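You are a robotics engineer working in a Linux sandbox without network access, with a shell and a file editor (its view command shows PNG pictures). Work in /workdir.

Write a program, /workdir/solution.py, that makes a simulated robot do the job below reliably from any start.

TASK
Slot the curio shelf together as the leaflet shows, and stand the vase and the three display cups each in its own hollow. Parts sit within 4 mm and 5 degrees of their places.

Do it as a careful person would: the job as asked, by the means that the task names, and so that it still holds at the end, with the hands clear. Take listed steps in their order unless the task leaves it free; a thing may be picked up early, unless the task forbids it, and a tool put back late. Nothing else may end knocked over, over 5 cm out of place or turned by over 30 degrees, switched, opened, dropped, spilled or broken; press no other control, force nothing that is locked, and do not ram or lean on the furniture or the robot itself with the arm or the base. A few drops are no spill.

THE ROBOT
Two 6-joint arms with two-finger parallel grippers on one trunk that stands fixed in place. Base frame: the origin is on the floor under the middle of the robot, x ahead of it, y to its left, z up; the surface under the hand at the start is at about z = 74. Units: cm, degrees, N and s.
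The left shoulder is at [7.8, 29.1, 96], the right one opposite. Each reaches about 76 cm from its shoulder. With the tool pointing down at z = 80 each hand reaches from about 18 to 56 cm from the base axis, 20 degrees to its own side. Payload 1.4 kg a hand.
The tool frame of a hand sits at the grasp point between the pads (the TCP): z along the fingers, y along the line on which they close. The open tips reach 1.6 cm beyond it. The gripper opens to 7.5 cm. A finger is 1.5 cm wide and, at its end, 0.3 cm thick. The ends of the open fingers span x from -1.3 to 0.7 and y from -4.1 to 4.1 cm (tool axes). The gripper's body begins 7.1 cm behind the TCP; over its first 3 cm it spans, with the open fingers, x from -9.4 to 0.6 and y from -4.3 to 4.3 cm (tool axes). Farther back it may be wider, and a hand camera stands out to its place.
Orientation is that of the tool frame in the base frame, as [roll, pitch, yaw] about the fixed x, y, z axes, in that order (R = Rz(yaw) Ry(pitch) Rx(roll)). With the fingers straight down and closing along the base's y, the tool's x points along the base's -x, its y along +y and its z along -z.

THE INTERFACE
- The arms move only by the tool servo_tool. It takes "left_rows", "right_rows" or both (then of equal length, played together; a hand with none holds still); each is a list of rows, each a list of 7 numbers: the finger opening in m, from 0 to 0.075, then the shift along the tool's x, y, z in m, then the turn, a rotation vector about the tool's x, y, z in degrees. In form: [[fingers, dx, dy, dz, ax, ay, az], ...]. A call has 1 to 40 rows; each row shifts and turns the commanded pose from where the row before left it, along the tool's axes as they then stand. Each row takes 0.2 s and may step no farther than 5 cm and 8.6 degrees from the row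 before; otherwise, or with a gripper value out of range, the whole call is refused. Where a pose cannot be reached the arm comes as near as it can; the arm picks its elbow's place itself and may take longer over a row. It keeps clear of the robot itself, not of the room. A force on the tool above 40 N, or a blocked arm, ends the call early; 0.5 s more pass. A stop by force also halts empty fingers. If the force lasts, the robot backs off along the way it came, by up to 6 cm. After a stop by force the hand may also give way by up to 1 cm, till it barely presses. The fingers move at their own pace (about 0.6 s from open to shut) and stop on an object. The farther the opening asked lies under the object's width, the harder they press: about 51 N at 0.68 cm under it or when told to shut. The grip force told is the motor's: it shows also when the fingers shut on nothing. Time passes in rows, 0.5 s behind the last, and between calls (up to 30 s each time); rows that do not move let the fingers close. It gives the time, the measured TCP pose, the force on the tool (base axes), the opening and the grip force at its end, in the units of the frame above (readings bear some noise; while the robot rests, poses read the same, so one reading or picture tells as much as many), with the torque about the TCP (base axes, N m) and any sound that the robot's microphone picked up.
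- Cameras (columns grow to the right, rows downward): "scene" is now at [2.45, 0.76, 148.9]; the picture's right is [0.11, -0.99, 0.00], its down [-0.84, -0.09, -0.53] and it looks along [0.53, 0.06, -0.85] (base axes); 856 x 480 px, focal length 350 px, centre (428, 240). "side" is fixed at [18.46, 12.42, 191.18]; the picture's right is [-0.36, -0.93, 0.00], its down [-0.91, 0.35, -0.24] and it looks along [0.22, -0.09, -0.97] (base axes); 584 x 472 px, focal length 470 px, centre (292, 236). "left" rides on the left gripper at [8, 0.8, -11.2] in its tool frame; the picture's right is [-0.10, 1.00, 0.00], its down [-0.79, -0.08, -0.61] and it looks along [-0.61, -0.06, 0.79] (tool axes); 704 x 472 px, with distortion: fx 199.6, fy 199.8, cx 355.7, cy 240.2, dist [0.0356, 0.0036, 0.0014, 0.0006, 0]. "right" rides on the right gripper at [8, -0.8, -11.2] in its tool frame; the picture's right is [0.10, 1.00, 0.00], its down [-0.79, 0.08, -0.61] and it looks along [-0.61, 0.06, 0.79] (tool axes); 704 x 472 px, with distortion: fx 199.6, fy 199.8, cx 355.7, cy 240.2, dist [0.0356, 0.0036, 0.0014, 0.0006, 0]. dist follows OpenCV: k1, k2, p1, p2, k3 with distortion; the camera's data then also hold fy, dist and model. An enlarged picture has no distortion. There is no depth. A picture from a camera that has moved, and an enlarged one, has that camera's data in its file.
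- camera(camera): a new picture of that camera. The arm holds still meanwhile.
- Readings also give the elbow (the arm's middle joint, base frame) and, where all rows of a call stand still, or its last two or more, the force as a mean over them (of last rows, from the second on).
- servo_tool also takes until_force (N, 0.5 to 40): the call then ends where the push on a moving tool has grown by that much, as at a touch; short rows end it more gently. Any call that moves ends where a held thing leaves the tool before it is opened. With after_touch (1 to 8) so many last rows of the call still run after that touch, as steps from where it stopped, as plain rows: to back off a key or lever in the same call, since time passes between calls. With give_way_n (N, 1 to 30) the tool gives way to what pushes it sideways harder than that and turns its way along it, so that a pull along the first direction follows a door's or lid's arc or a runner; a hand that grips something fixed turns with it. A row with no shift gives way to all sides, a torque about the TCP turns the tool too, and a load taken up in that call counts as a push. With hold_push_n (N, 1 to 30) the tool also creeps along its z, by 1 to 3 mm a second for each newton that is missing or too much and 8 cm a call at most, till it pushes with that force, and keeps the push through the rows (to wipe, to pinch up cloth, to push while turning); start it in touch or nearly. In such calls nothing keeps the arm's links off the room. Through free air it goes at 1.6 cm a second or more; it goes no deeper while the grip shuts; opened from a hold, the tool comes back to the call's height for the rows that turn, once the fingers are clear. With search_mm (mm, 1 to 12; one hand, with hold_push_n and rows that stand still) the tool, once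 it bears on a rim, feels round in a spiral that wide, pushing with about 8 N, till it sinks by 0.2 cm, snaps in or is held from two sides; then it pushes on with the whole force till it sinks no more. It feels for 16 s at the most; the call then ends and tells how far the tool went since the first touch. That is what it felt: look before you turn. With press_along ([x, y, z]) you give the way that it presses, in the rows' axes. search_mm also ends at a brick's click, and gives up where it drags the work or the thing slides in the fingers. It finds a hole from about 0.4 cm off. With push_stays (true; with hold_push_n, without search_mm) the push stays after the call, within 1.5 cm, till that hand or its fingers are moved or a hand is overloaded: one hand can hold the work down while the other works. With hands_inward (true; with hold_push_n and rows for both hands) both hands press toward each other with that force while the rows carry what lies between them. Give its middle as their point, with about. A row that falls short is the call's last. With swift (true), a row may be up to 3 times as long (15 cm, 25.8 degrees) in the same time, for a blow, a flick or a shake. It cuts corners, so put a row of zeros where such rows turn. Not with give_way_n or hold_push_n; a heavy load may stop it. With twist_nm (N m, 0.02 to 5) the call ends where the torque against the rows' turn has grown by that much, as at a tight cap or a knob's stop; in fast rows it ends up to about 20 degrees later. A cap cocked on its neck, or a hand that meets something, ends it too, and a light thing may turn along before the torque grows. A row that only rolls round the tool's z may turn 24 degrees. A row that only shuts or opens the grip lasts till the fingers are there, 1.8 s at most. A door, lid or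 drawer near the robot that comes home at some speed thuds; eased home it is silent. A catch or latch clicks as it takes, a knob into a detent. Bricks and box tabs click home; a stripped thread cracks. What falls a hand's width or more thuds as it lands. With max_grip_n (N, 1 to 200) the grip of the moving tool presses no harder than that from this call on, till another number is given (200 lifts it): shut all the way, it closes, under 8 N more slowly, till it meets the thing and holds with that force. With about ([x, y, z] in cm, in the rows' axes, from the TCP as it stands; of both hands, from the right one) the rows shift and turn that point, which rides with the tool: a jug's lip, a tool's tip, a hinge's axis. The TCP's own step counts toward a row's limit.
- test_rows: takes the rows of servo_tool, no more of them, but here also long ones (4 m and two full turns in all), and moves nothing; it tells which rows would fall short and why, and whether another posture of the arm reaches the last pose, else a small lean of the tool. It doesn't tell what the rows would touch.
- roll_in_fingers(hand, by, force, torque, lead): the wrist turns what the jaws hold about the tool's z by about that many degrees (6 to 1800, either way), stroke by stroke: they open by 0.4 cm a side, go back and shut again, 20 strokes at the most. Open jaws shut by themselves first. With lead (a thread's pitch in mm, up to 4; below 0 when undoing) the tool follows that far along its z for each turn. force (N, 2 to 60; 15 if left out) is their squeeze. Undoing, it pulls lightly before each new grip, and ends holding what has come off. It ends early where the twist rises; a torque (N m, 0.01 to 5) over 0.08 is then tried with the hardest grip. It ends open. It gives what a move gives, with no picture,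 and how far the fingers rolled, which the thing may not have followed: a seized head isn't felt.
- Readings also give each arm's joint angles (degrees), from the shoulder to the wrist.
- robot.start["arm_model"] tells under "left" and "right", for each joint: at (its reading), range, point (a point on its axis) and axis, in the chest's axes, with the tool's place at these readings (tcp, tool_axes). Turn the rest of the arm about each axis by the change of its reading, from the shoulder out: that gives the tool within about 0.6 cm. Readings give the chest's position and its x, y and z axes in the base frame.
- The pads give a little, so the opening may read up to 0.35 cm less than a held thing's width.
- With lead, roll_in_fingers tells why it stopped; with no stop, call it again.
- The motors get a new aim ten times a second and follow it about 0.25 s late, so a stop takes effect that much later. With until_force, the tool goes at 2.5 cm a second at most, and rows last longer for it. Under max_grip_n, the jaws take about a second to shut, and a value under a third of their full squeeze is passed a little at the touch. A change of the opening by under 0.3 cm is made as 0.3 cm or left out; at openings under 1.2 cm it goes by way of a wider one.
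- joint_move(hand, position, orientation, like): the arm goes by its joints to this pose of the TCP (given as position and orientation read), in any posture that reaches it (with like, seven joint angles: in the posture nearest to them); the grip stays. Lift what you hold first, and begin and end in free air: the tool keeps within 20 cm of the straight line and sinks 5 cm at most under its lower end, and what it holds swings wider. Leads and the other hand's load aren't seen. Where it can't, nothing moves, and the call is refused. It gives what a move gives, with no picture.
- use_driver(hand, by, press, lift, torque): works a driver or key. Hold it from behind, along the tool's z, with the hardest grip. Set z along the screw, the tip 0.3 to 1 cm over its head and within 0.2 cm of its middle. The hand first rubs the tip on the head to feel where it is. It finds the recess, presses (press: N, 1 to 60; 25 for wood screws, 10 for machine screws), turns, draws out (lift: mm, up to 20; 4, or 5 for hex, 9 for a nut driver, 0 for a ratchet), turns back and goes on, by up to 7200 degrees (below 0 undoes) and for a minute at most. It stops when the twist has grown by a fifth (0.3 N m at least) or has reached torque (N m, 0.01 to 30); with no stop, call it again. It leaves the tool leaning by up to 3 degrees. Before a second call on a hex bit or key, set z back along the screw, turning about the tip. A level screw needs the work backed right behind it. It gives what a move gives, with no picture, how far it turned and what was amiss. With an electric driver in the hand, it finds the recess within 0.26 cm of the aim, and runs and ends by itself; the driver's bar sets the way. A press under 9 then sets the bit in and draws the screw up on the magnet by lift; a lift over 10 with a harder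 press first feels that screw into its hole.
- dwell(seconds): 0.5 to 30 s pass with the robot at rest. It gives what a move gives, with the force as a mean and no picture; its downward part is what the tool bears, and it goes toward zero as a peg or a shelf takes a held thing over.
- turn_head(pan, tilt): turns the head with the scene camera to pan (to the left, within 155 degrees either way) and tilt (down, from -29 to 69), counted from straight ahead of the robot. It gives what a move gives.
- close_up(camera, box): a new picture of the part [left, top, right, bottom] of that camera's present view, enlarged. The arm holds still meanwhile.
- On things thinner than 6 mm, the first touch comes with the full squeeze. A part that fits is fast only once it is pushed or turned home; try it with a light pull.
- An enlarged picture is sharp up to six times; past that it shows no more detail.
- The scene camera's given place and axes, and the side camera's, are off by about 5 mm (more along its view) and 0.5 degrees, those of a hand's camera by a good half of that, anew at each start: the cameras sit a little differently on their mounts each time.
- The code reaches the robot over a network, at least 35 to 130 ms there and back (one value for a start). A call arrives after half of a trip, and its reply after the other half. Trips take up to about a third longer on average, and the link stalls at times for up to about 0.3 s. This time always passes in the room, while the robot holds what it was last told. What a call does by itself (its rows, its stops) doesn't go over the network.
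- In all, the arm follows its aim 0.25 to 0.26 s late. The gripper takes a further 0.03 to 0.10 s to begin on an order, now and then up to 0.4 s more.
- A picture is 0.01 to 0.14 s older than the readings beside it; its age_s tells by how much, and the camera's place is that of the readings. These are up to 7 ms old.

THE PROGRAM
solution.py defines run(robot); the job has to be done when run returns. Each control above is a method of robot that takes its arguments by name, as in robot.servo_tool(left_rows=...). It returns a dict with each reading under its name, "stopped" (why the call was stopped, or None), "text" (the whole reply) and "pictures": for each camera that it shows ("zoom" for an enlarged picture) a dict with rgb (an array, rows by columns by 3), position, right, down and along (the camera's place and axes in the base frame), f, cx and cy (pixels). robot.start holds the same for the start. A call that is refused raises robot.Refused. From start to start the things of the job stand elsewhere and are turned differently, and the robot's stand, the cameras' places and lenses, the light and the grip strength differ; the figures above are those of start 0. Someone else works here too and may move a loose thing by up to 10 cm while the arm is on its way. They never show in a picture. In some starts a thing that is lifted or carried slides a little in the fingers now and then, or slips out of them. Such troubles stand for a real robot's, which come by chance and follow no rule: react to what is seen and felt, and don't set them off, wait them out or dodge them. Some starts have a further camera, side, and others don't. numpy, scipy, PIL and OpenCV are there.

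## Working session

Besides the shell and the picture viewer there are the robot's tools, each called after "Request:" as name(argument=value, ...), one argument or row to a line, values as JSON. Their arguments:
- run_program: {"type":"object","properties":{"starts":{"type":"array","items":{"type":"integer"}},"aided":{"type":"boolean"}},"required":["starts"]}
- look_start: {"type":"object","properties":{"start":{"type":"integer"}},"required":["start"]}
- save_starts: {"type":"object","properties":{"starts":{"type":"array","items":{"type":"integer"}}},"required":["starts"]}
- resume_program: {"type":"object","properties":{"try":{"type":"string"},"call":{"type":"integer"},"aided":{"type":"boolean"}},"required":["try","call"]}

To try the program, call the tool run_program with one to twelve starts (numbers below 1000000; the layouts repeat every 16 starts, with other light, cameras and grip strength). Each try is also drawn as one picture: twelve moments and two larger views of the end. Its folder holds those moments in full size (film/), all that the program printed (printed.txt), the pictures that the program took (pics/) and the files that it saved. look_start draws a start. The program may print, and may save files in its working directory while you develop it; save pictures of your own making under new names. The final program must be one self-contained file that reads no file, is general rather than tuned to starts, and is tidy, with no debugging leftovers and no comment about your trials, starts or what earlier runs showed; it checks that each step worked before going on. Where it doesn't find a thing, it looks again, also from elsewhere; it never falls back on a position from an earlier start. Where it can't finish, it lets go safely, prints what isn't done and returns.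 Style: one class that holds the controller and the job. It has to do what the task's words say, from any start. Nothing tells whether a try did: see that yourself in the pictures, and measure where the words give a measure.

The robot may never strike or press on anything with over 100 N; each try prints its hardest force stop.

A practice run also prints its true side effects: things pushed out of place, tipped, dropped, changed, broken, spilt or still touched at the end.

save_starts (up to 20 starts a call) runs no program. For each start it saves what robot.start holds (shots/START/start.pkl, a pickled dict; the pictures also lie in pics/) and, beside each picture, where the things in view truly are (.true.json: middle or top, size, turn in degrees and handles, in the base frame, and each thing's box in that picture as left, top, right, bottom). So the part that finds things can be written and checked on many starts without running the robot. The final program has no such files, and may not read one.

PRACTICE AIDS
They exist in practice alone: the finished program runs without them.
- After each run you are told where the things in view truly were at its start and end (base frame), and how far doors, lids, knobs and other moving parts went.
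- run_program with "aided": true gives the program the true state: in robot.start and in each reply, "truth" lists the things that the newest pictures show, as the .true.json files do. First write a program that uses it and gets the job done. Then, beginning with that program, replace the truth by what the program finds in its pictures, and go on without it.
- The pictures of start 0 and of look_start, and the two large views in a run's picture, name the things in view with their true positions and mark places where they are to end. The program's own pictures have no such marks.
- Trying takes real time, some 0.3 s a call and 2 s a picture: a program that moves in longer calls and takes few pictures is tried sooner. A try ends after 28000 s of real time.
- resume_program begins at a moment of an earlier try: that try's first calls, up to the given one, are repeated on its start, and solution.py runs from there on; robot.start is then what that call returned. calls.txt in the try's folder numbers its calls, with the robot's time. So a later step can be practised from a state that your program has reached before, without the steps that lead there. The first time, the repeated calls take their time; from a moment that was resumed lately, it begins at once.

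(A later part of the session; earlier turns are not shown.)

```bash
cd /workdir; cat src/e_world.py
```

```text
# ---------------------------------------------------------------------------- the job

RESTING = spread((0.1, 0.1, 0), (0, 0, 0.3))
NUDGED = spread((0.5, 0.5, 0), (0, 0, 3))
SHIFTED = spread((1, 1, 0), (0, 0, 4))
STILL = spread((0.05, 0.05, 0), (0, 0, 0.1))
LYING = spread((0.25, 0.25, 0), (0, 0, 0.8))
SEATED = spread((0.05, 0.05, 0.03), 0.4)
UNSEATED = spread(0.4, 3)
ASKEW = spread((0.8, 0.8, 0.15), (5, 5, 0))
HELD = spread((0.2, 0.15, 0.2), (0.7, 1.5, 0.7))
PINCHED = spread((0.02, 0.05, 0.02), (0.4, 1.5, 0.4))
SLIPPERY = spread((0.2, 0, 0.2), 0)
SWUNG = spread((0.02, 0.25, 0.02), (1, 5, 1))
SLID = spread((0.6, 0.1, 0.6), (0.5, 6, 0.5))
HEAD_PLAY = spread(0.15, 0.12)
HAND_PLAY = spread(0.2, 0.4)
# What lies between the readings and the true hand: the joints' offsets, their sag under
# load, the arm's place on the chest, and a twist that holds near the present pose only.
BIAS_DOUBT = block_diag(np.diag(np.square([0.7, 1.2, 1.5, 2.5, 2, 2, 0, 0.01, 0.015, 0.04, 0.04, 0,
                                           0.6, 0.6, 0.6])), HAND_PLAY)
FOUND = 0.5
HAND_OVER_COST = 2.0
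HANDY = np.array([38, 0])
MOST_TRIES = 7
DETOUR_COST = 12.0
# Where a hand passes as it works: so far up, so far back along its fingers, and by how much
# the arm may fall short of that.
TAKING_LOW = [(0, 0, 0.8), (0, 2.5, 0.8), (0, 5.5, 1.5), (2, 0, 1.5), (4, 0, 2.5)]
TAKING = TAKING_LOW + [(0, 7.5, 2.5)]
LEAVING = [(0.4, 0, 0), (0.4, 2.5, 0.5), (0.4, 5, 1.5)]
SETTING_DOWN = LEAVING + [(1, 0, 0), (3, 0, 1.2), (5, 0, 2.5)]
SLOTTING = LEAVING + [(2, 0, 0), (4, 0, 1), (6, 0, 2.5)]
# A part is aimed a little toward the robot, since one that lands on a rim skids away from it.
FIRST_LEAD = np.array([-0.1, 0])
VANTAGES = np.array([(10, 10, 68, 82, 90, -35), (45, -20, 100, 82, 90, 0), (10, -20, 100, 82, 90, 35.0)])
WORK_AREA = np.array(list(product((17, 88), (-48, 62), (TABLE,))), float)
TABLE_GRID = np.stack(np.meshgrid(np.arange(12, 96.0), np.arange(-50, 70.0), TABLE,
                                  indexing="ij"), -1)[:, :, 0]


class Trouble(Exception):
    """A step didn't go as planned."""


class CurioShelfJob:
    """Keeps a model of the table in step with the cameras and builds the shelf in it."""

    def __init__(self, robot):
        self.robot = robot
        self.reading = robot.start
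        self.rng = np.random.default_rng(0)
        self.chest = frame(np.transpose(self.reading["chest axes"]), self.reading["chest position"])
        self.local, self.parent = {}, {}
        self.lenses = {side: make_view(f"{side} camera", robot.start["pictures"][side])
                       for side in SIDES}
        self.arms = {side: self.new_arm(side) for side in SIDES}
        for side in SIDES:
            self.update_hand(side)
            self.put(f"{side} camera", CAMERA_MOUNTS[side], side)
        self.room = [block((-100, -200, 0), (200, 200, TABLE))]
        self.bare = None
        self.built = {}
        self.strays = {}
        self.misses, self.lead = 0, FIRST_LEAD

    # ------------------------------------------------------------------ the model

    def put(self, name, local, parent=None):
        self.local[name], self.parent[name] = local, parent

    def chain(self, name):
        return [name] + self.chain(self.parent[name]) if name else []

    def pose(self, name):
        return self.pose(self.parent[name]) @ self.local[name] if name else SAME

    def pivot(self, name):
        """The frame in which a frame's twists are told: its origin with its parent's axes."""
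        return self.pose(self.parent[name]) @ shift(*self.local[name][:3, 3])

    def attach(self, name, parent):
        self.put(name, inv(self.pose(parent)) @ self.pose(name), parent)

    def forget(self, name):
        for other in self.family(name):
            del self.local[other], self.parent[other]

    def parts(self):
        return [name for name in self.local if name in SHAPES]

    def family(self, name):
        """The part and all that stands in it or on it."""
        return [other for other in self.parts() if name in self.chain(other)]

    def cargo(self, side):
        """Points of what a hand holds, in its frame."""
        return np.vstack([np.empty((0, 3))] + [carry(self.local[name], SHAPES[name].cloud)
                                               for name in self.family(side)])

    def solids(self, without=()):
        return [s for name in self.parts() if name not in without
                for s in placed(self.pose(name), SHAPES[name].solids)]

    def arm_solids(self, side, with_camera=True):
        arm, hand = self.arms[side], self.pose(side)
        solids = placed(hand, hand_solids(self.reading[f"{side}_width"]) + CAMERA_SOLIDS * with_camera)
        links = self.stand(side) @ arm_frames(arm.sign, arm.joints + arm.bias[:6])
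        return (solids + placed(links[1], LINK_SOLIDS) + placed(links[3], WRIST_SOLIDS)
                + placed(links[2] @ turn(Y, -ELBOW_BEND), LINK_SOLIDS))

    def obstacles(self, side, without):
        """All that can stand in an arm's way but the other arm; the table comes first."""
        return self.room + placed(self.stand(side), BODY_SPACE) + self.solids(without)

    def blinds(self, camera, without=()):
        """All that can stand in this camera's way."""
        return self.solids(without) + placed(self.chest, CHEST_SOLIDS) + [
            s for side in SIDES for s in self.arm_solids(side, self.parent[camera] != side)]

    # ------------------------------------------------------------------ fitting to pictures

    def visible_edges(self, view, names):
        """For each part, well spaced points and directions of the edges that the view shows."""
        camera, found = self.pose(view.camera), {}
        for name in names:
            relative = inv(camera) @ self.pose(name)
            points, directions = outline(SHAPES[name], inv(relative)[:3, 3], view.f)
            seen = carry(relative, points)
            spots = pixels(view, seen)
            framed = np.flatnonzero((seen[:, 2] > 2) & ((spots > 4) & (spots < view.size - 5)).all(1))
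            kept = framed[np.unique((spots[framed] // 5) @ [1, 4096], return_index=True)[1]]
            found[name] = points[kept], directions[kept]
        spots = [carry(self.pose(name), found[name][0]) for name in names]
        behind = hidden(camera[:3, 3], np.vstack([np.empty((0, 3))] + spots), self.blinds(view.camera))
        masks = np.split(~behind, np.cumsum([len(s) for s in spots]))
        return {name: (found[name][0][m], found[name][1][m])
                for name, m in zip(names, masks) if m.sum() > 2}

    def moves(self, name, part, view):
        """1 if moving the frame `name` moves the part in the view, -1 if it moves the camera."""
        return (name in self.chain(part)) - (name in self.chain(view.camera))

    def subjects(self, view, names):
        """The parts that these frames move in the view; the leaflet is no landmark."""
        return [part for part in self.parts() if any(self.moves(name, part, view) for name in names)
                and (part != "leaflet" or part in names)]

    def match_edges(self, views, names, reach):
        """Where the pictures have edges near those of the parts that these frames move."""
        matches = []
        for view in views:
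            for part, (points, directions) in self.visible_edges(view, self.subjects(view, names)).items():
                relative = inv(self.pose(view.camera)) @ self.pose(part)
                spots, normals = image_normals(view, relative, points, directions)
                offsets, weights = edge_candidates(view, spots, normals, reach)
                matches.append((view, part, points, norm(directions, axis=1), normals,
                                dot(spots, normals)[:, None] + offsets, weights))
        return matches

    def fit(self, views, priors, reaches=(6, 3, 2)):
        """Moves the frames in `priors`, as far as their covariances allow, till the model's
        edges lie on the pictured ones. Gives each part's count of met and of expected edge
        points, and each frame's remaining covariance."""
        names, start = list(priors), dict(self.local)
        slots = {name: slice(6 * k, 6 * k + 6) for k, name in enumerate(names)}
        firmness = block_diag(*[inv(priors[name]) for name in names])
        for reach in reaches:
            matches = self.match_edges(views, names, reach)
            for scale in np.maximum(reach * np.array([0.6, 0.45, 0.35]), 0.8):
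                drift = np.concatenate([offset(start[n], self.local[n]) for n in names])
                normal, pull, hits = firmness.copy(), -firmness @ drift, {}
                for view, part, points, shares, normals, places, weights in matches:
                    camera, world = self.pose(view.camera), carry(self.pose(part), points)
                    seen = carry(inv(camera), world)
                    misses = places - dot(pixels(view, seen), normals)[:, None]
                    met = ((weights > 0.15) & (np.abs(misses) < 1.3)).any(1)
                    hits[part] = hits.get(part, 0) + np.array([shares[met].sum(), shares.sum()])
                    weights = weights / (1 + (misses / scale) ** 2) ** 2 / (2 * scale) ** 2
                    miss = np.take_along_axis(misses, weights.argmax(1)[:, None], 1)[:, 0]
                    slope = rotate(camera, view.f / seen[:, 2:] * np.c_[
                        normals, -dot(normals, seen[:, :2]) / seen[:, 2]])
                    columns, rows = [], []
                    for name in filter(lambda n: self.moves(n, part, view), names):
                        back = inv(self.pivot(name))
                        push = self.moves(name, part, view) * rotate(back, slope)
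                        rows += [push, np.cross(carry(back, world), push)]
                        columns += range(slots[name].start, slots[name].stop)
                    rows = np.hstack(rows)
                    weighted = rows.T * shares * weights.max(1)
                    normal[np.ix_(columns, columns)] += weighted @ rows
                    pull[columns] += weighted @ miss
                for name, step in zip(names, np.linalg.solve(normal, pull).reshape(-1, 6)):
                    self.local[name] = nudged(self.local[name], step)
        covariance = inv(normal)
        return SimpleNamespace(hits=hits, covariance={n: covariance[s, s] for n, s in slots.items()})

    @staticmethod
    def agreement(result, names=None):
        """The share of the expected edge points that a fit has met."""
        met, expected = sum((h for n, h in result.hits.items() if names is None or n in names),
                            np.zeros(2))
        return met / (expected + 10)

    def best_fit(self, views, priors, name, starts):
        """Fits from each of these local poses of one frame and keeps the outcome that meets
        the most of what the frame moves."""
        before, outcomes = dict(self.local), []
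        judged = self.subjects(views[0], [name])
        for start in starts:
            self.local = {**before, name: start}
            result = self.fit(views, priors)
            outcomes.append((self.agreement(result, judged), self.local, result))
        _, self.local, result = max(outcomes, key=lambda outcome: outcome[0])
        return result

    def guesses(self, view, name, covariance, count=2):
        """Local poses of a frame, within the covariance, at which the view's edges fit well."""
        edges = self.visible_edges(view, self.subjects(view, [name]))
        if not edges:
            return []
        relative = {p: inv(self.pivot(name)) @ self.pose(p) for p in edges}
        points = np.vstack([carry(relative[p], e[0]) for p, e in edges.items()])
        directions = np.vstack([rotate(relative[p], e[1]) for p, e in edges.items()])
        some = self.rng.permutation(len(points))[:200]
        motions = edge_search(view, inv(self.pose(view.camera)) @ self.pivot(name),
                              points[some], directions[some], covariance, self.rng)[:count]
        motions = inv(motions) if name in self.chain(view.camera) else motions
        return list(nudged(self.local[name], untwist(motions)))

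    def refit(self, views, priors, name, result, doubt, lead):
        """Searches for a part within this doubt, and moves it if that beats a fit by `lead`."""
        before = self.local
        starts = [start for view in views for start in self.guesses(view, name, doubt)]
        found = self.best_fit(views, priors, name, starts) if starts else result
        if self.agreement(found, [name]) > self.agreement(result, [name]) + lead:
            return found
        self.local = before
        return result

    # ------------------------------------------------------------------ finding things

    def zoom(self, camera, box):
        reply = self.robot.close_up(camera=camera, box=[float(v) for v in box])
        return reply["pictures"]["zoom"]

    def picture(self, camera, points, most):
        """A new view from a camera, enlarged up to `most` times around these points."""
        lens = self.lenses[camera]
        spots = np.clip(self.spots(lens, points), 0, lens.size)
        low, high = spots.min(0), spots.max(0)
        span = lens.size * np.clip(1.25 * ((high - low) / lens.size).max(), 1 / most, 1)
        corner = np.clip((low + high - span) / 2, 0, lens.size - span)
        return make_view(lens.camera, self.zoom(camera, [*corner, *(corner + span)]))

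    def panorama(self):
        """The work area, put together from four enlarged pictures of the head's camera."""
        whole = self.lenses["scene"]
        corners = pixels(whole, carry(inv(self.pose("scene")), WORK_AREA))
        low, high = np.maximum(corners.min(0), 0), np.minimum(corners.max(0), whole.size)
        gain = (1.96 * whole.size / (high - low)).min()
        span = whole.size / gain
        rgb = np.zeros((*(gain * (high - low)).astype(int)[::-1], 3), np.uint8)
        focal, centre = gain * whole.f, gain * (whole.centre + 0.5 - low)
        for corner in product(*zip(low, np.maximum(high - span, 0))):
            tile = self.zoom("scene", [*corner, *(corner + span)])
            ratio = focal / tile["f"]
            offset = centre - 0.5 - ratio * (np.array([tile["cx"], tile["cy"]]) - 0.5)
            cv2.warpAffine(tile["rgb"], np.c_[ratio * np.eye(2), offset], rgb.shape[1::-1], rgb,
                           cv2.INTER_LINEAR, cv2.BORDER_TRANSPARENT)
        return make_view("scene", {"rgb": rgb, "f": focal, "cx": centre[0], "cy": centre[1]})

    def spots(self, view, points):
        return pixels(view, carry(inv(self.pose(view.camera)), points))

    def table_tints(self, view):
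        """The view's tints, measured against those of the bare table."""
        tint, ground = tints(view.rgb), TABLE_GRID[18:50, 35:90].reshape(-1, 3)
        spots = self.spots(view, ground)
        bare = ((spots > 0) & (spots < view.size)).all(1) & ~hidden(
            self.pose(view.camera)[:3, 3], ground, self.blinds(view.camera))
        samples = lookup(tint, spots[bare] if bare.any() else spots)
        return tint - np.median(samples[samples[:, 2] >= np.median(samples[:, 2])], 0)

    def map_table(self, view, tint):
        """Finds the wall at the table's left edge, and the spots where the top is bare."""
        across = np.arange(30, 70, 0.25)
        strip = np.stack(np.broadcast_arrays(np.arange(30, 80.0)[:, None], across, TABLE), -1)
        lightness = np.median(lookup(tint, self.spots(view, strip))[..., 2], axis=0)
        wall = across[np.argmax(lightness[:-4] - lightness[4:]) + 2] + 0.5
        self.room[1:] = [block((-100, wall, 0), (200, wall + 50, 200))]
        bare = likeness(lookup(tint, self.spots(view, TABLE_GRID)), "table") > 0.15
        self.bare = np.uint8(bare & (TABLE_GRID[..., 1] < wall))

    def covered(self, view, without):
        """The view's pixels that known things or the robot fill."""
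        camera = self.pose(view.camera)
        grid = np.stack(np.meshgrid(*[np.arange(3, n, 6) for n in view.size]), -1)
        far = 200 * np.dstack([(grid - view.centre) / view.f, np.ones(grid.shape[:2])])
        mask = hidden(camera[:3, 3], carry(camera, far.reshape(-1, 3)),
                      self.blinds(view.camera, without))
        return cv2.resize(np.uint8(mask.reshape(grid.shape[:2])), view.size) > 0

    def colour_candidates(self, name, view, tint):
        """The resting poses on the table at which the view best has the part's colour."""
        shape, own = SHAPES[name], self.family(name)
        covered = self.covered(view, own)
        like = likeness(tint, shape.colour) + 0.5 * (name == "rack") * likeness(tint, "red wood")
        like[covered] = 0
        like[[0, -1]] = like[:, [0, -1]] = 0
        nearby = cv2.dilate(like, np.ones((21, 21)))
        like[covered] = 0.25
        found, apart = [], max(2.5, 0.6 * shape.half[1])
        for rest, yaws in rests(name):
            ground = TABLE_GRID.reshape(-1, 3)
            ground = ground[lookup(nearby, self.spots(view, ground + rest[:3, 3])) > 0.3]
            ground = ground[clearance(ground + rest[:3, 3], self.solids(own) + self.room[1:], 3) > 2]
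            poses = np.concatenate([shift(*ground.T) @ (turn(Z, yaw) @ rest) for yaw in yaws])
            scores = np.concatenate([
                lookup(like, self.spots(view, carry(some, shape.inside))).mean(1)
                - 0.7 * lookup(like, self.spots(view, carry(some, shape.outside))).mean(1)
                for some in np.split(poses, len(yaws))])
            for _ in range(3):
                if len(scores) and scores.max() > 0.12:
                    found.append((scores.max(), poses[scores.argmax()]))
                    scores[norm(poses[:, :3, 3] - found[-1][1][:3, 3], axis=1) < apart] = 0
        return [pose for score, pose in found if score > 0.6 * max(s for s, _ in found)]

    def search(self, view, name, poses, covariance):
        """Fits a loose part from around these poses, either way round; gives the agreement."""
        starts = []
        for pose, turned in product(poses, [SAME, HALF_TURN] if name in ONE_WAY else [SAME]):
            self.put(name, pose @ turned)
            starts += self.guesses(view, name, covariance)
        return self.agreement(self.best_fit([view], {name: NUDGED}, name, starts)) if starts else 0

    def find(self, name, view, tint):
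        """Looks for a part on the table and adds it to the model."""
        poses = self.colour_candidates(name, view, tint)
        if self.search(view, name, poses, SHIFTED) < FOUND and poses:
            self.forget(name)

    def find_rack(self, view, tint):
        """Finds the rack with its uprights, of which the tall one may be in any seat."""
        def fill(tall_seat):
            for k, name in enumerate(UPRIGHTS, 1 + tall_seat):
                self.put(name, rack_seats(name)[k % len(UPRIGHTS)], "rack")
            return self.agreement(self.fit([view], {"rack": RESTING}, (3,)))

        poses = self.colour_candidates("rack", view, tint)
        if poses:
            self.put("rack", poses[0])
            fill(0)
            self.search(view, "rack", [p @ turn(Z, a) for p in poses for a in (0, 90)], SHIFTED)
            if fill(max(range(len(UPRIGHTS)), key=fill)) < FOUND:
                self.forget("rack")

    def open_steps(self):
        return [step for step in range(len(STEPS)) if step not in self.built]

    def ready_steps(self):
        """The open steps whose parts have something to rest on."""
        return [step for step in self.open_steps() if set(STEPS[step][3]) <= set(self.built)]

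    def seats_for(self, name):
        """The empty seats in which a part could be: the step if it is one, base and pose."""
        seats = [(step, "plinth", seat(step)) for step in self.ready_steps()
                 if name in parts_for(step) and "plinth" in self.local]
        if name in UPRIGHTS and "rack" in self.local:
            standing = [self.local[n][:2, 3] for n in self.family("rack") if n not in ("rack", name)]
            seats += [(None, "rack", pose) for pose in rack_seats(name)
                      if all(norm(pose[:2, 3] - other) > 2 for other in standing)]
        return seats

    def find_stray(self, name, view, tint):
        """Looks for a lost part in the seats, near where it was last, and on the table."""
        outcomes = []

        def keep(step, bonus):
            result = self.fit([view], {name: self.prior(name)})
            outcomes.append((self.agreement(result) + bonus, step, self.local[name], self.parent[name]))

        last = self.strays.pop(name)
        seats = self.seats_for(name)
        for step, base, pose in seats:
            self.put(name, pose, base)
            keep(step, 0.05)
        poses = self.colour_candidates(name, view, tint)
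        if self.search(view, name, poses, SHIFTED):
            keep(None, 0.05)
        self.strays[name] = last
        self.put(name, last)
        self.best_fit([view], {name: UNSEATED}, name, [last] + self.guesses(view, name, 5 * UNSEATED, 4))
        if all(norm(offset(self.pose(base) @ pose, self.pose(name))[:3]) > 0.45 for _, base, pose in seats):
            keep(None, -0.05)
        share, step, local, parent = max(outcomes, key=lambda outcome: outcome[0])
        self.put(name, local, parent)
        if share < FOUND + 0.05:
            self.forget(name)
        elif step is not None:
            self.built[step] = name
            del self.strays[name]

    def find_missing(self, view, tint):
        """Adds to the model whatever it lacks and the view shows."""
        for name in ["leaflet", "plinth"] + BOARDS + ["rack"] + VESSELS + UPRIGHTS:
            if name in self.local:
                continue
            if name in self.strays:
                self.find_stray(name, view, tint)
            elif name == "rack":
                self.find_rack(view, tint)
            elif name not in UPRIGHTS:
                self.find(name, view, tint)

    def loose(self):
        return [name for name in self.parts() if self.parent[name] is None]

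    def belied(self, result, name):
        """Whether the pictures should show enough of a part, and don't."""
        met, expected = result.hits.get(name, (0, 0))
        return expected > 20 and met < 0.4 * expected

    def lose(self, name):
        """Drops a part and all on it from the model, keeping in mind where each was last."""
        self.strays.update({n: self.pose(n) for n in self.family(name) if n in GRIPS})
        self.forget(name)
        self.built = {step: part for step, part in self.built.items() if part in self.local}

    def follow_moved(self, view, tint):
        """Finds anew the things on the table that were moved, and drops what has gone."""
        def check():
            return self.fit([view], {"scene": HEAD_PLAY, **{n: self.prior(n) for n in self.parts()}})

        result = check()
        for name in self.loose():
            before, share = dict(self.local), self.agreement(result, self.family(name))
            if share < 0.65 and name not in self.strays:
                turns = range(0, 360, 90) if name == "rack" else [0]
                poses = [pose @ turn(Z, a) for pose in self.colour_candidates(name, view, tint) for a in turns]
                if self.search(view, name, poses + [self.local[name]], SHIFTED) < max(share + 0.15, FOUND):
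                    self.local = before
        result = check()
        bearing = [self.built[k] for step in self.built for k in STEPS[step][3]]
        for name in self.parts():
            if name in GRIPS and name not in bearing and self.parent[name] not in SIDES:
                if self.unseated(view, tint, name) if name in self.built.values() else self.belied(result, name):
                    self.lose(name)

    def unseated(self, view, tint, name):
        """Whether a view shows a built part clearly off its seat, or gone."""
        before = dict(self.local)
        result = seated = self.fit([view], {name: SEATED})
        if self.agreement(seated) < 0.45:
            result = self.refit([view], {name: ASKEW / 9}, name, seated, ASKEW, 0)
        after, self.local = self.local, before
        if norm(offset(before[name], after[name])[:2]) > 0.55:
            return self.agreement(result) > self.agreement(seated) + 0.15 or self.belied(result, name)
        spots = self.spots(view, carry(self.pose(name), SHAPES[name].inside))
        coloured = name in VESSELS and likeness(lookup(tint, spots), SHAPES[name].colour).mean() > 0.25
        return self.belied(result, name) and not coloured

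    def survey(self, view):
        """Brings the model in line with a view from the head, and places that camera better."""
        tint = self.table_tints(view)
        self.map_table(view, tint)
        known = set(self.parts())
        if known:
            self.follow_moved(view, tint)
        for _ in range(2):
            self.find_missing(view, tint)
            lying = [name for name in self.loose() if name not in self.strays]
            result = self.fit([view], {"scene": self.scene_doubt, **dict.fromkeys(lying, NUDGED)}, (4, 2, 2))
            for name in [name for name in lying if name not in known]:
                if name in ONE_WAY or self.agreement(result, self.family(name)) < 0.7:
                    self.search(view, name, [self.local[name]], SHIFTED)
        self.scene_doubt = result.covariance["scene"]
        self.map_table(view, tint)
```

```bash
cd /workdir; cat src/g_plan.py; cat src/c_vision.py
```

```text
    # ------------------------------------------------------------------ planning

    def arm_balls(self, side, joints, opening):
        """The centres of balls that fill the hand, the forearm and the wrist, at true angles."""
        frames = self.stand(side) @ arm_frames(SIDES[side], joints)
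        elbow, forearm_end = (frames[..., k, None, :3, 3] for k in (2, 3))
        return np.concatenate([carry(frames[..., -1, :, :], hand_balls(opening)),
                               elbow + np.linspace(0, 1, 5)[:, None] * (forearm_end - elbow),
                               carry(frames[..., 3, :, :], WRIST_BALLS)], -2)

    def strain(self, side, hands, slack=0):
        """The joint angles for hand poses, and a cost that grows toward the arm's limits."""
        joints, spare = self.true_joints(side, hands)
        margin = np.minimum(joints - LOWEST, HIGHEST - joints).min(-1)
        cost = (np.exp((9 - np.maximum(margin, 9)) / 6) + 3 * np.exp(-np.maximum(spare, 0) / 2)
                + np.maximum(-spare, 0))
        return joints, np.where((margin > 9) & (spare + slack > 0.2), cost, np.inf)

    def awkwardness(self, side, parts, holds, obstacles, stations):
        """For each part pose and grip, the cost of working there; endless where the arm can't."""
        hands = parts[:, None] @ [g.pose for g in holds]
        up, back, slack = np.transpose(stations)
        joints, costs = self.strain(side, shift(z=up) @ hands[:, :, None] @ shift(z=-back), slack)
        costs = costs.max(-1)
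        costs += 1.5 * sum(np.exp(-((offset(snag, hands) / np.repeat([15, 15 * DEGREE], 3)) ** 2).sum(-1))
                           for snag in self.arms[side].snags) ** 2
        reached = np.nonzero(np.isfinite(costs))
        openings = np.array([[g.opening] for g in holds])[reached[1]]
        gaps = clearance(self.arm_balls(side, joints[reached], openings), obstacles, 7.5) - ARM_RADII
        crowding = (np.maximum(1 - gaps.min(1) / ARM_MARGINS, 0) ** 2).sum(1)
        costs[reached] += np.where((gaps / ARM_MARGINS).min((1, 2)) > 0.15, crowding, np.inf)
        return costs

    def taking_costs(self, name, holds, extra=()):
        """For each hand, the cost of taking a part where it lies by each of these grips."""
        stations = TAKING_LOW if name in BOARDS else TAKING
        return {side: [g.cost for g in holds] + self.awkwardness(
            side, self.pose(name)[None], holds, self.obstacles(side, [name]) + list(extra), stations)[0]
                for side in SIDES}

    def easiest(self, name, holds, extra=()):
        """The hand and the grip among these that get at a part best, if any does."""
        side, costs = min(self.taking_costs(name, holds, extra).items(), key=lambda item: item[1].min())
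        return (side, holds[costs.argmin()]) if np.isfinite(costs.min()) else None

    def headroom(self, side, name, grip):
        """From how high over its way a hand can take a first look at a part that it is to take."""
        heights = [] if self.parent[name] in SIDES else [5, 2.5]
        return next((up for up in heights if np.isfinite(self.awkwardness(
            side, self.pose(name)[None], [grip], self.obstacles(side, [name]), [(up, 4.5, 3), (up, 7.5, 4)]))), 0)

    def placing_costs(self, side, name, poses, holds, slotted):
        """For each of these poses of a part and each grip, the cost of putting it there."""
        return self.awkwardness(side, poses, holds, self.obstacles(side, [name]),
                                SLOTTING if slotted and name not in VESSELS else SETTING_DOWN)

    def present_grip(self, name):
        """The grip in which a hand holds a part, as last seen. A vessel is let lean a little
        where that keeps the hand's camera higher than its foot."""
        pose, foot = inv(self.local[name]), shift(*feet(name)[0])
        if name in VESSELS:
            camera = carry(inv(foot) @ pose, BALL_CENTRES[-1])[0, 2] - ARM_RADII[len(BALL_CENTRES) - 1]
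            pose = foot @ turn(pose[:3, 1], np.clip(4.4 * (1 - camera), 0, 10)) @ inv(foot) @ pose
        return regripped(self.arms[self.parent[name]].grip, pose)

    def watching_pose(self, side, name):
        """Where a free hand best sees the part in the other one, across that one's line of sight."""
        spot = shift(*carry(self.pose(name), feet(name)).mean(0))
        obstacles = padded(self.obstacles(side, ()) + self.arm_solids(OTHER[side]), 4)
        costs = self.awkwardness(side, spot[None], WATCHES, obstacles, [(0, 0, 0), (0, 3, 0)])[0]
        points, blinds = carry(self.pose(name), SHAPES[name].cloud), self.blinds(f"{side} camera", [name])
        sight = unit((spot - self.pose(f"{OTHER[side]} camera"))[:3, 3])
        for k in np.flatnonzero(np.isfinite(costs)):
            eye = (WATCHES[k].pose @ CAMERA_MOUNTS[side])[:3, 3]
            costs[k] += (4 * (unit(eye) @ sight) ** 2 + norm(eye) / 25
                         + 4 * hidden(spot[:3, 3] + eye, points, blinds).mean())
        return spot @ WATCHES[costs.argmin()].pose if np.isfinite(costs.min()) else None

    def free_spot(self, name):
        """Where a hand can put its part aside: the rack or the bare table, and the pose there.
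        As a last resort the part is set down the way it hangs from the hand."""
        side, shape = self.parent[name], SHAPES[name]
        obstacles = self.obstacles(side, [name])
        room = cv2.distanceTransform(self.bare, cv2.DIST_L2, 3)
        ground = TABLE_GRID[::2, ::2][room[::2, ::2] > 2.5]
        ground = ground[np.argsort(norm(ground[:, :2] - HANDY, axis=1))[:400]]
        options = []
        if name in UPRIGHTS and "rack" in self.local:
            seats = np.array([pose for _, base, pose in self.seats_for(name) if base == "rack"])
            poses = (self.pose("rack") @ seats.reshape(-1, 1, 4, 4) @ symmetries(name)).reshape(-1, 4, 4)
            options.append(("rack", poses, 0))
        hanging = turn(Y, 180) @ self.local[name]
        for rest in safe_rests(name) + [shift(z=-carry(hanging, shape.cloud)[:, 2].min()) @ hanging]:
            poses = (shift(*ground.T)[:, None] @ turn(Z, np.arange(0, 360, 15)) @ rest).reshape(-1, 4, 4)
            points = carry(poses, shape.cloud)
            gaps = np.minimum(lookup(room, (points - TABLE_GRID[0, 0])[..., 1::-1]),
                              clearance(points, obstacles[1:], 4)).min(1)
            options.append((None, poses[gaps > 1.2], (4 - gaps[gaps > 1.2]) ** 2 / 3))
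        for base, poses, crowding in options:
            costs = (self.placing_costs(side, name, poses, [self.present_grip(name)], base)[:, 0]
                     + norm(poses[:, :2, 3] - HANDY, axis=1) / 15 + crowding)
            spots = []
            while len(spots) < 10 and np.isfinite(costs).any():
                best = poses[costs.argmin()]
                spots.append((costs.min() + 2 * min(self.onward_cost(name, best), 20), best))
                apart = offset(best, poses)
                costs[norm(apart[:, :3], axis=1) < 7 if name in VESSELS else norm(apart[:, 3:], axis=1) < 0.4] = np.inf
            if spots:
                return base, inv(self.pose(base)) @ min(spots, key=lambda spot: spot[0])[1]
        raise Trouble(f"there is no free spot for the {name}")

    def onward_cost(self, name, pose):
        """The cost of bringing a held part to its place, once it has been put down here."""
        steps = [step for step in self.open_steps() if name in parts_for(step)]
        if not steps or "plinth" not in self.local:
            return 0
        held = self.local[name], self.parent[name]
        self.put(name, pose)
        cost = self.plan(name, self.pose("plinth") @ seat(steps[0])).cost
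        self.put(name, *held)
        return cost

    def meeting(self, name, side, given, taken):
        """The cheapest pose of a part at which it can pass from this hand to the other."""
        count, rng = 1200, np.random.default_rng(1)
        turns = rng.normal(size=(count, 3)) * ([0, 0, 3] if name in VESSELS else 1.6)
        parts = twist(np.c_[rng.uniform((28, -14, 88), (42, 14, 108), (count, 3)), turns])
        arms = (side, given), (OTHER[side], taken)
        ways = [self.strain(s, parts[:, None] @ g.pose @ shift(z=[0, -7])) for s, g in arms]
        costs = sum(cost.max(1) + ((joints[:, 0, 4:] - [90, 0]) ** 2).sum(1) / 130 ** 2
                    for joints, cost in ways) + (parts[:, 2, 3] - 88) / 25
        best = np.argsort(costs)[:40]
        ours, theirs = [self.arm_balls(s, joints[best], g.opening)
                        for (s, g), (joints, _) in zip(arms, ways)]
        obstacles = self.obstacles(side, [name])
        gaps = [(clearance(centres, obstacles, 10) - ARM_RADII).min((1, 2)) for centres in (ours, theirs)]
        gaps += [(norm(a[:, 0, -7:, None] - b[:, 0, None], axis=-1) - ARM_RADII[-1] - ARM_RADII).min((1, 2))
                 for a, b in ((ours, theirs), (theirs, ours))]
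        gap = np.min(gaps, 0)
        costs = costs[best] + np.where(gap > 2.5, np.maximum(1 - gap / 6, 0) * 2, np.inf)
        return costs.min(), parts[best[costs.argmin()]]

    def plan(self, name, target):
        """The best way to bring a part to its target: the hand and grip that take it or hold
        it, and for a hand-over the other hand's grip and the pose at which they meet."""
        holds, holder = GRIPS[name], self.parent[name]
        if holder in SIDES:
            firsts, taking = [self.present_grip(name)], {holder: np.zeros(1)}
        else:
            firsts, taking = holds, self.taking_costs(name, holds)

        def placing(side, candidates):
            return self.placing_costs(side, name, target @ symmetries(name), candidates, True).min(0)

        plans = []
        for side, costs in taking.items():
            costs = costs + placing(side, firsts)
            plans.append(SimpleNamespace(cost=costs.min(), side=side, grip=firsts[costs.argmin()],
                                         next_grip=None))
        for side, costs in taking.items():
            if min(p.cost for p in plans) < costs.min() + HAND_OVER_COST + 1.5:
                continue
            some = np.argsort(costs)[:min(40, np.isfinite(costs).sum())]
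            if len(some):
                onward = [g.cost for g in holds] + placing(OTHER[side], holds)
                pairs = costs[some, None] + clashes([firsts[k] for k in some], holds) + onward
                for i, k in zip(*np.unravel_index(np.argsort(pairs, None)[:150], pairs.shape)):
                    if pairs[i, k] + HAND_OVER_COST + 1.5 < min(p.cost for p in plans):
                        cost, where = self.meeting(name, side, firsts[some[i]], holds[k])
                        plans.append(SimpleNamespace(
                            cost=pairs[i, k] + HAND_OVER_COST + cost, side=side, grip=firsts[some[i]],
                            next_grip=holds[k], meeting=where))
        return min(plans, key=lambda p: p.cost)

    def path(self, side, goal):
        """Corners, in joint angles, of a short way to the goal that keeps well clear of things."""
        arm, cargo = self.arms[side], self.cargo(side)
        obstacles = self.obstacles(side, self.family(side)) + self.arm_solids(OTHER[side])

        def corners(joints):
            raised = joints + np.outer([0, 0.12, 0.25, 0.5, 1], (PARKED - joints) * [0, 1, 1, 1, 0, 0])
            tool = self.hand_model(side, joints, arm.bias)
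            shifts = np.array([(0, 0, 6), (0, 0, 13), (0, 0, 22), (-8, 0, 3), (-15, 0, 7),
                               (0, 9 * arm.sign, 5), -10 * tool[:3, 2]])
            moved, costs = self.strain(side, shift(*shifts.T) @ tool)
            return np.vstack([raised, moved[np.isfinite(costs)] - arm.bias[:6]])

        def cost(starts, ends):
            joints = np.linspace(starts, ends, 20, axis=-2)
            tools = self.hand_model(side, joints, arm.bias)
            balls = self.arm_balls(side, joints + arm.bias[:6], self.reading[f"{side}_width"])
            gaps = np.minimum((clearance(balls, obstacles, 9) - ARM_RADII).min(-1),
                              clearance(carry(tools, cargo), obstacles, 5).min(-1, initial=5))
            length = norm((ends - starts) * [1, 1, 0.7, 0.5, 0.4, 0.3], axis=-1)
            return length * (1 + (np.maximum(4.5 - gaps, 0) ** 4).mean(-1) / 3) + 500 * (gaps < 0).sum(-1)

        firsts, lasts = corners(arm.aim), corners(goal)
        total = (cost(*np.broadcast_arrays(arm.aim, firsts))[:, None] + cost(*np.broadcast_arrays(lasts, goal))
                 + cost(*np.broadcast_arrays(firsts[:, None], lasts)))
        first, last = np.unravel_index(total.argmin(), total.shape)
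        return [arm.aim, firsts[first], lasts[last], goal]
# ---------------------------------------------------------------------------- pictures

CAMERA_MOUNTS = {
    side: frame(np.array([[-0.0975 * s, 0.9952, 0], [-0.787, -0.077 * s, -0.612],
                          [-0.609, -0.0597 * s, 0.791]]).T, [8, 0.8 * s, -11.2])
    for side, s in SIDES.items()}
DIRECTIONS = 12


def picture_pose(picture):
    return frame(np.c_[picture["right"], picture["down"], picture["along"]], picture["position"])


def make_view(camera, picture):
    """A picture without distortion, with its gradients relative to the local brightness."""
    smooth = cv2.GaussianBlur(picture["rgb"].astype(np.float32), (0, 0), 1.0)
    gain = 1 / (cv2.blur(smooth.mean(2), (7, 7)) + 25)[..., None]
    return SimpleNamespace(
        camera=camera, rgb=picture["rgb"], f=picture["f"], size=np.array(smooth.shape[1::-1]),
        centre=np.array([picture["cx"], picture["cy"]]) - 0.5, edge_maps=None,
        gx=cv2.Sobel(smooth, -1, 1, 0, scale=1 / 8) * gain,
        gy=cv2.Sobel(smooth, -1, 0, 1, scale=1 / 8) * gain)


def pixels(view, points):
    return view.centre + view.f * points[..., :2] / np.maximum(points[..., 2:], 1e-3)


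def lookup(image, spots):
    """The image's values at these pixels; beyond its border those at the border."""
    columns = np.clip(spots[..., 0] + 0.5, 0, image.shape[1] - 1).astype(int)
    rows = np.clip(spots[..., 1] + 0.5, 0, image.shape[0] - 1).astype(int)
    return image[rows, columns]


def tints(rgb):
    red, green, blue = np.moveaxis(np.log(cv2.GaussianBlur(rgb.astype(np.float32), (0, 0), 2) + 5), -1, 0)
    return np.dstack([red - green, blue - (red + green) / 2, (red + green + blue) / 3])


def likeness(tint, colour):
    mean, deviation = np.float32(COLOURS[colour])
    return np.exp(-0.5 * (((tint - mean) / deviation) ** 2).sum(-1))


def outline(shape, eye, focal):
    """Points and directions of the shape's edges that face an eye, all in the shape's frame."""
    if shape.edges is None:
        grid = shape.surface
        facing = dot(eye - grid[..., :3], grid[..., 3:])
        found = []
        for a, b in ((np.s_[:-1], np.s_[1:]), (np.s_[:, :-1], np.s_[:, 1:])):
            flips = facing[a] * facing[b] < 0
            share = (facing[a][flips] / (facing[a][flips] - facing[b][flips]))[:, None]
            found.append(grid[a][flips] * (1 - share) + grid[b][flips] * share)
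        points, normals = np.hsplit(np.vstack(found), 2)
        return points, unit(np.cross(normals, eye - points))
    edges = shape.edges
    rays = eye - edges[:, :3]
    first, second = dot(edges[:, 6:9], rays), dot(edges[:, 9:12], rays)
    narrower = np.minimum(first * edges[:, 12], second * edges[:, 13]) * focal / dot(rays, rays)
    shown = ((first > 0) != (second > 0)) | ((first > 0) & (narrower > 3))
    return edges[shown, :3], edges[shown, 3:6]


def image_normals(view, pose, points, directions):
    """The pixels of edge points and the edges' normals there; pose leads to the camera."""
    spots = pixels(view, carry(pose, points))
    way = unit(pixels(view, carry(pose, points + 0.01 * directions)) - spots)
    return spots, way[:, ::-1] * [-1, 1]


def edge_candidates(view, spots, normals, reach):
    """The four strongest parallel edges within reach of each spot: offsets and weights."""
    steps = np.arange(-reach - 1, reach + 2, dtype=np.float32)
    gx = gy = 0
    for aside in (-2, 0, 2):
        starts = spots + aside * normals[:, ::-1] * [1, -1]
        where = (starts[:, None] + steps[:, None] * normals[:, None]).astype(np.float32)
        gx = gx + cv2.remap(view.gx, where, None, cv2.INTER_LINEAR) / 3
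        gy = gy + cv2.remap(view.gy, where, None, cv2.INTER_LINEAR) / 3
    nx, ny = normals.T[..., None, None]
    across, along = norm(gx * nx + gy * ny, axis=2), norm(gx * ny - gy * nx, axis=2)
    before, here, after = across[:, :-2], across[:, 1:-1], across[:, 2:]
    strength = np.where((here > before) & (here >= after), here - 2 * along[:, 1:-1], 0)
    vertex = 0.5 * (before - after) / np.minimum(before - 2 * here + after, -1e-9)
    best = np.argsort(-strength, axis=1)[:, :4]
    return (np.take_along_axis(steps[1:-1] + np.clip(vertex, -0.5, 0.5), best, 1),
            np.take_along_axis(np.clip((strength - 0.012) / 0.04, 0, 1), best, 1))


def edge_maps(view):
    """For each direction, every pixel's distance to an edge that runs that way."""
    if view.edge_maps is None:
        xx, xy, yy = [cv2.GaussianBlur(dot(a, b), (0, 0), 0.8) for a, b in
                      ((view.gx, view.gx), (view.gx, view.gy), (view.gy, view.gy))]
        size, angle = 4000 * np.sqrt(np.hypot(xx - yy, 2 * xy)), np.arctan2(2 * xy, xx - yy) / 2
        found = cv2.Canny((size * np.cos(angle)).astype(np.int16),
                          (size * np.sin(angle)).astype(np.int16), 80, 140, L2gradient=True) > 0
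        masks = [found & (np.cos(2 * (angle - k * np.pi / DIRECTIONS)) > np.cos(32 * DEGREE))
                 for k in range(DIRECTIONS)]
        view.edge_maps = np.stack([cv2.distanceTransform(np.uint8(~m), cv2.DIST_L2, 3) for m in masks])
    return view.edge_maps


def edge_search(view, pose, points, directions, covariance, rng):
    """A random search for the motions (pose @ motion) that lay the edges best on the picture."""
    maps, scale = edge_maps(view), np.linalg.cholesky(covariance)
    spots, normals = image_normals(view, pose, points, directions)
    bins = np.round(np.arctan2(normals[:, 1], normals[:, 0]) / np.pi * DIRECTIONS).astype(int)

    def moved(trials):
        return pixels(view, carry(pose @ twist(trials @ scale.T), points))

    def score(trials, tolerance):
        u, v = np.moveaxis(np.clip(moved(trials) + 0.5, 0, view.size - 1).astype(int), -1, 0)
        agreement = 1 / (1 + (maps[bins % DIRECTIONS, v, u] / tolerance) ** 2)
        return np.average(agreement, -1, norm(directions, axis=1)) - 0.004 * dot(trials, trials)

    trials = np.vstack([np.zeros(6), rng.normal(size=(2000, 6))])
    tolerance = max(2.0, np.median(norm(moved(trials[:50]) - spots, axis=-1)) / 4)
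    trials = trials[np.argsort(-score(trials, tolerance))[:24]]
    for step in 0.4 * 0.68 ** np.arange(7):
        brood = trials[:, None] + step * rng.normal(size=(len(trials), 800 // len(trials), 6))
        brood[:, 0] = trials
        scores = score(brood, tolerance)
        best = np.argsort(-scores.max(1))[:max(4, int(0.7 * len(trials)))]
        trials, tolerance = brood[best, scores.argmax(1)[best]], max(1.5, 0.75 * tolerance)
    places = moved(trials)
    distinct = [k for k in range(len(trials))
                if all(norm(places[k] - places[j], axis=1).mean() > 2 for j in range(k))]
    return twist(trials[distinct] @ scale.T)
```

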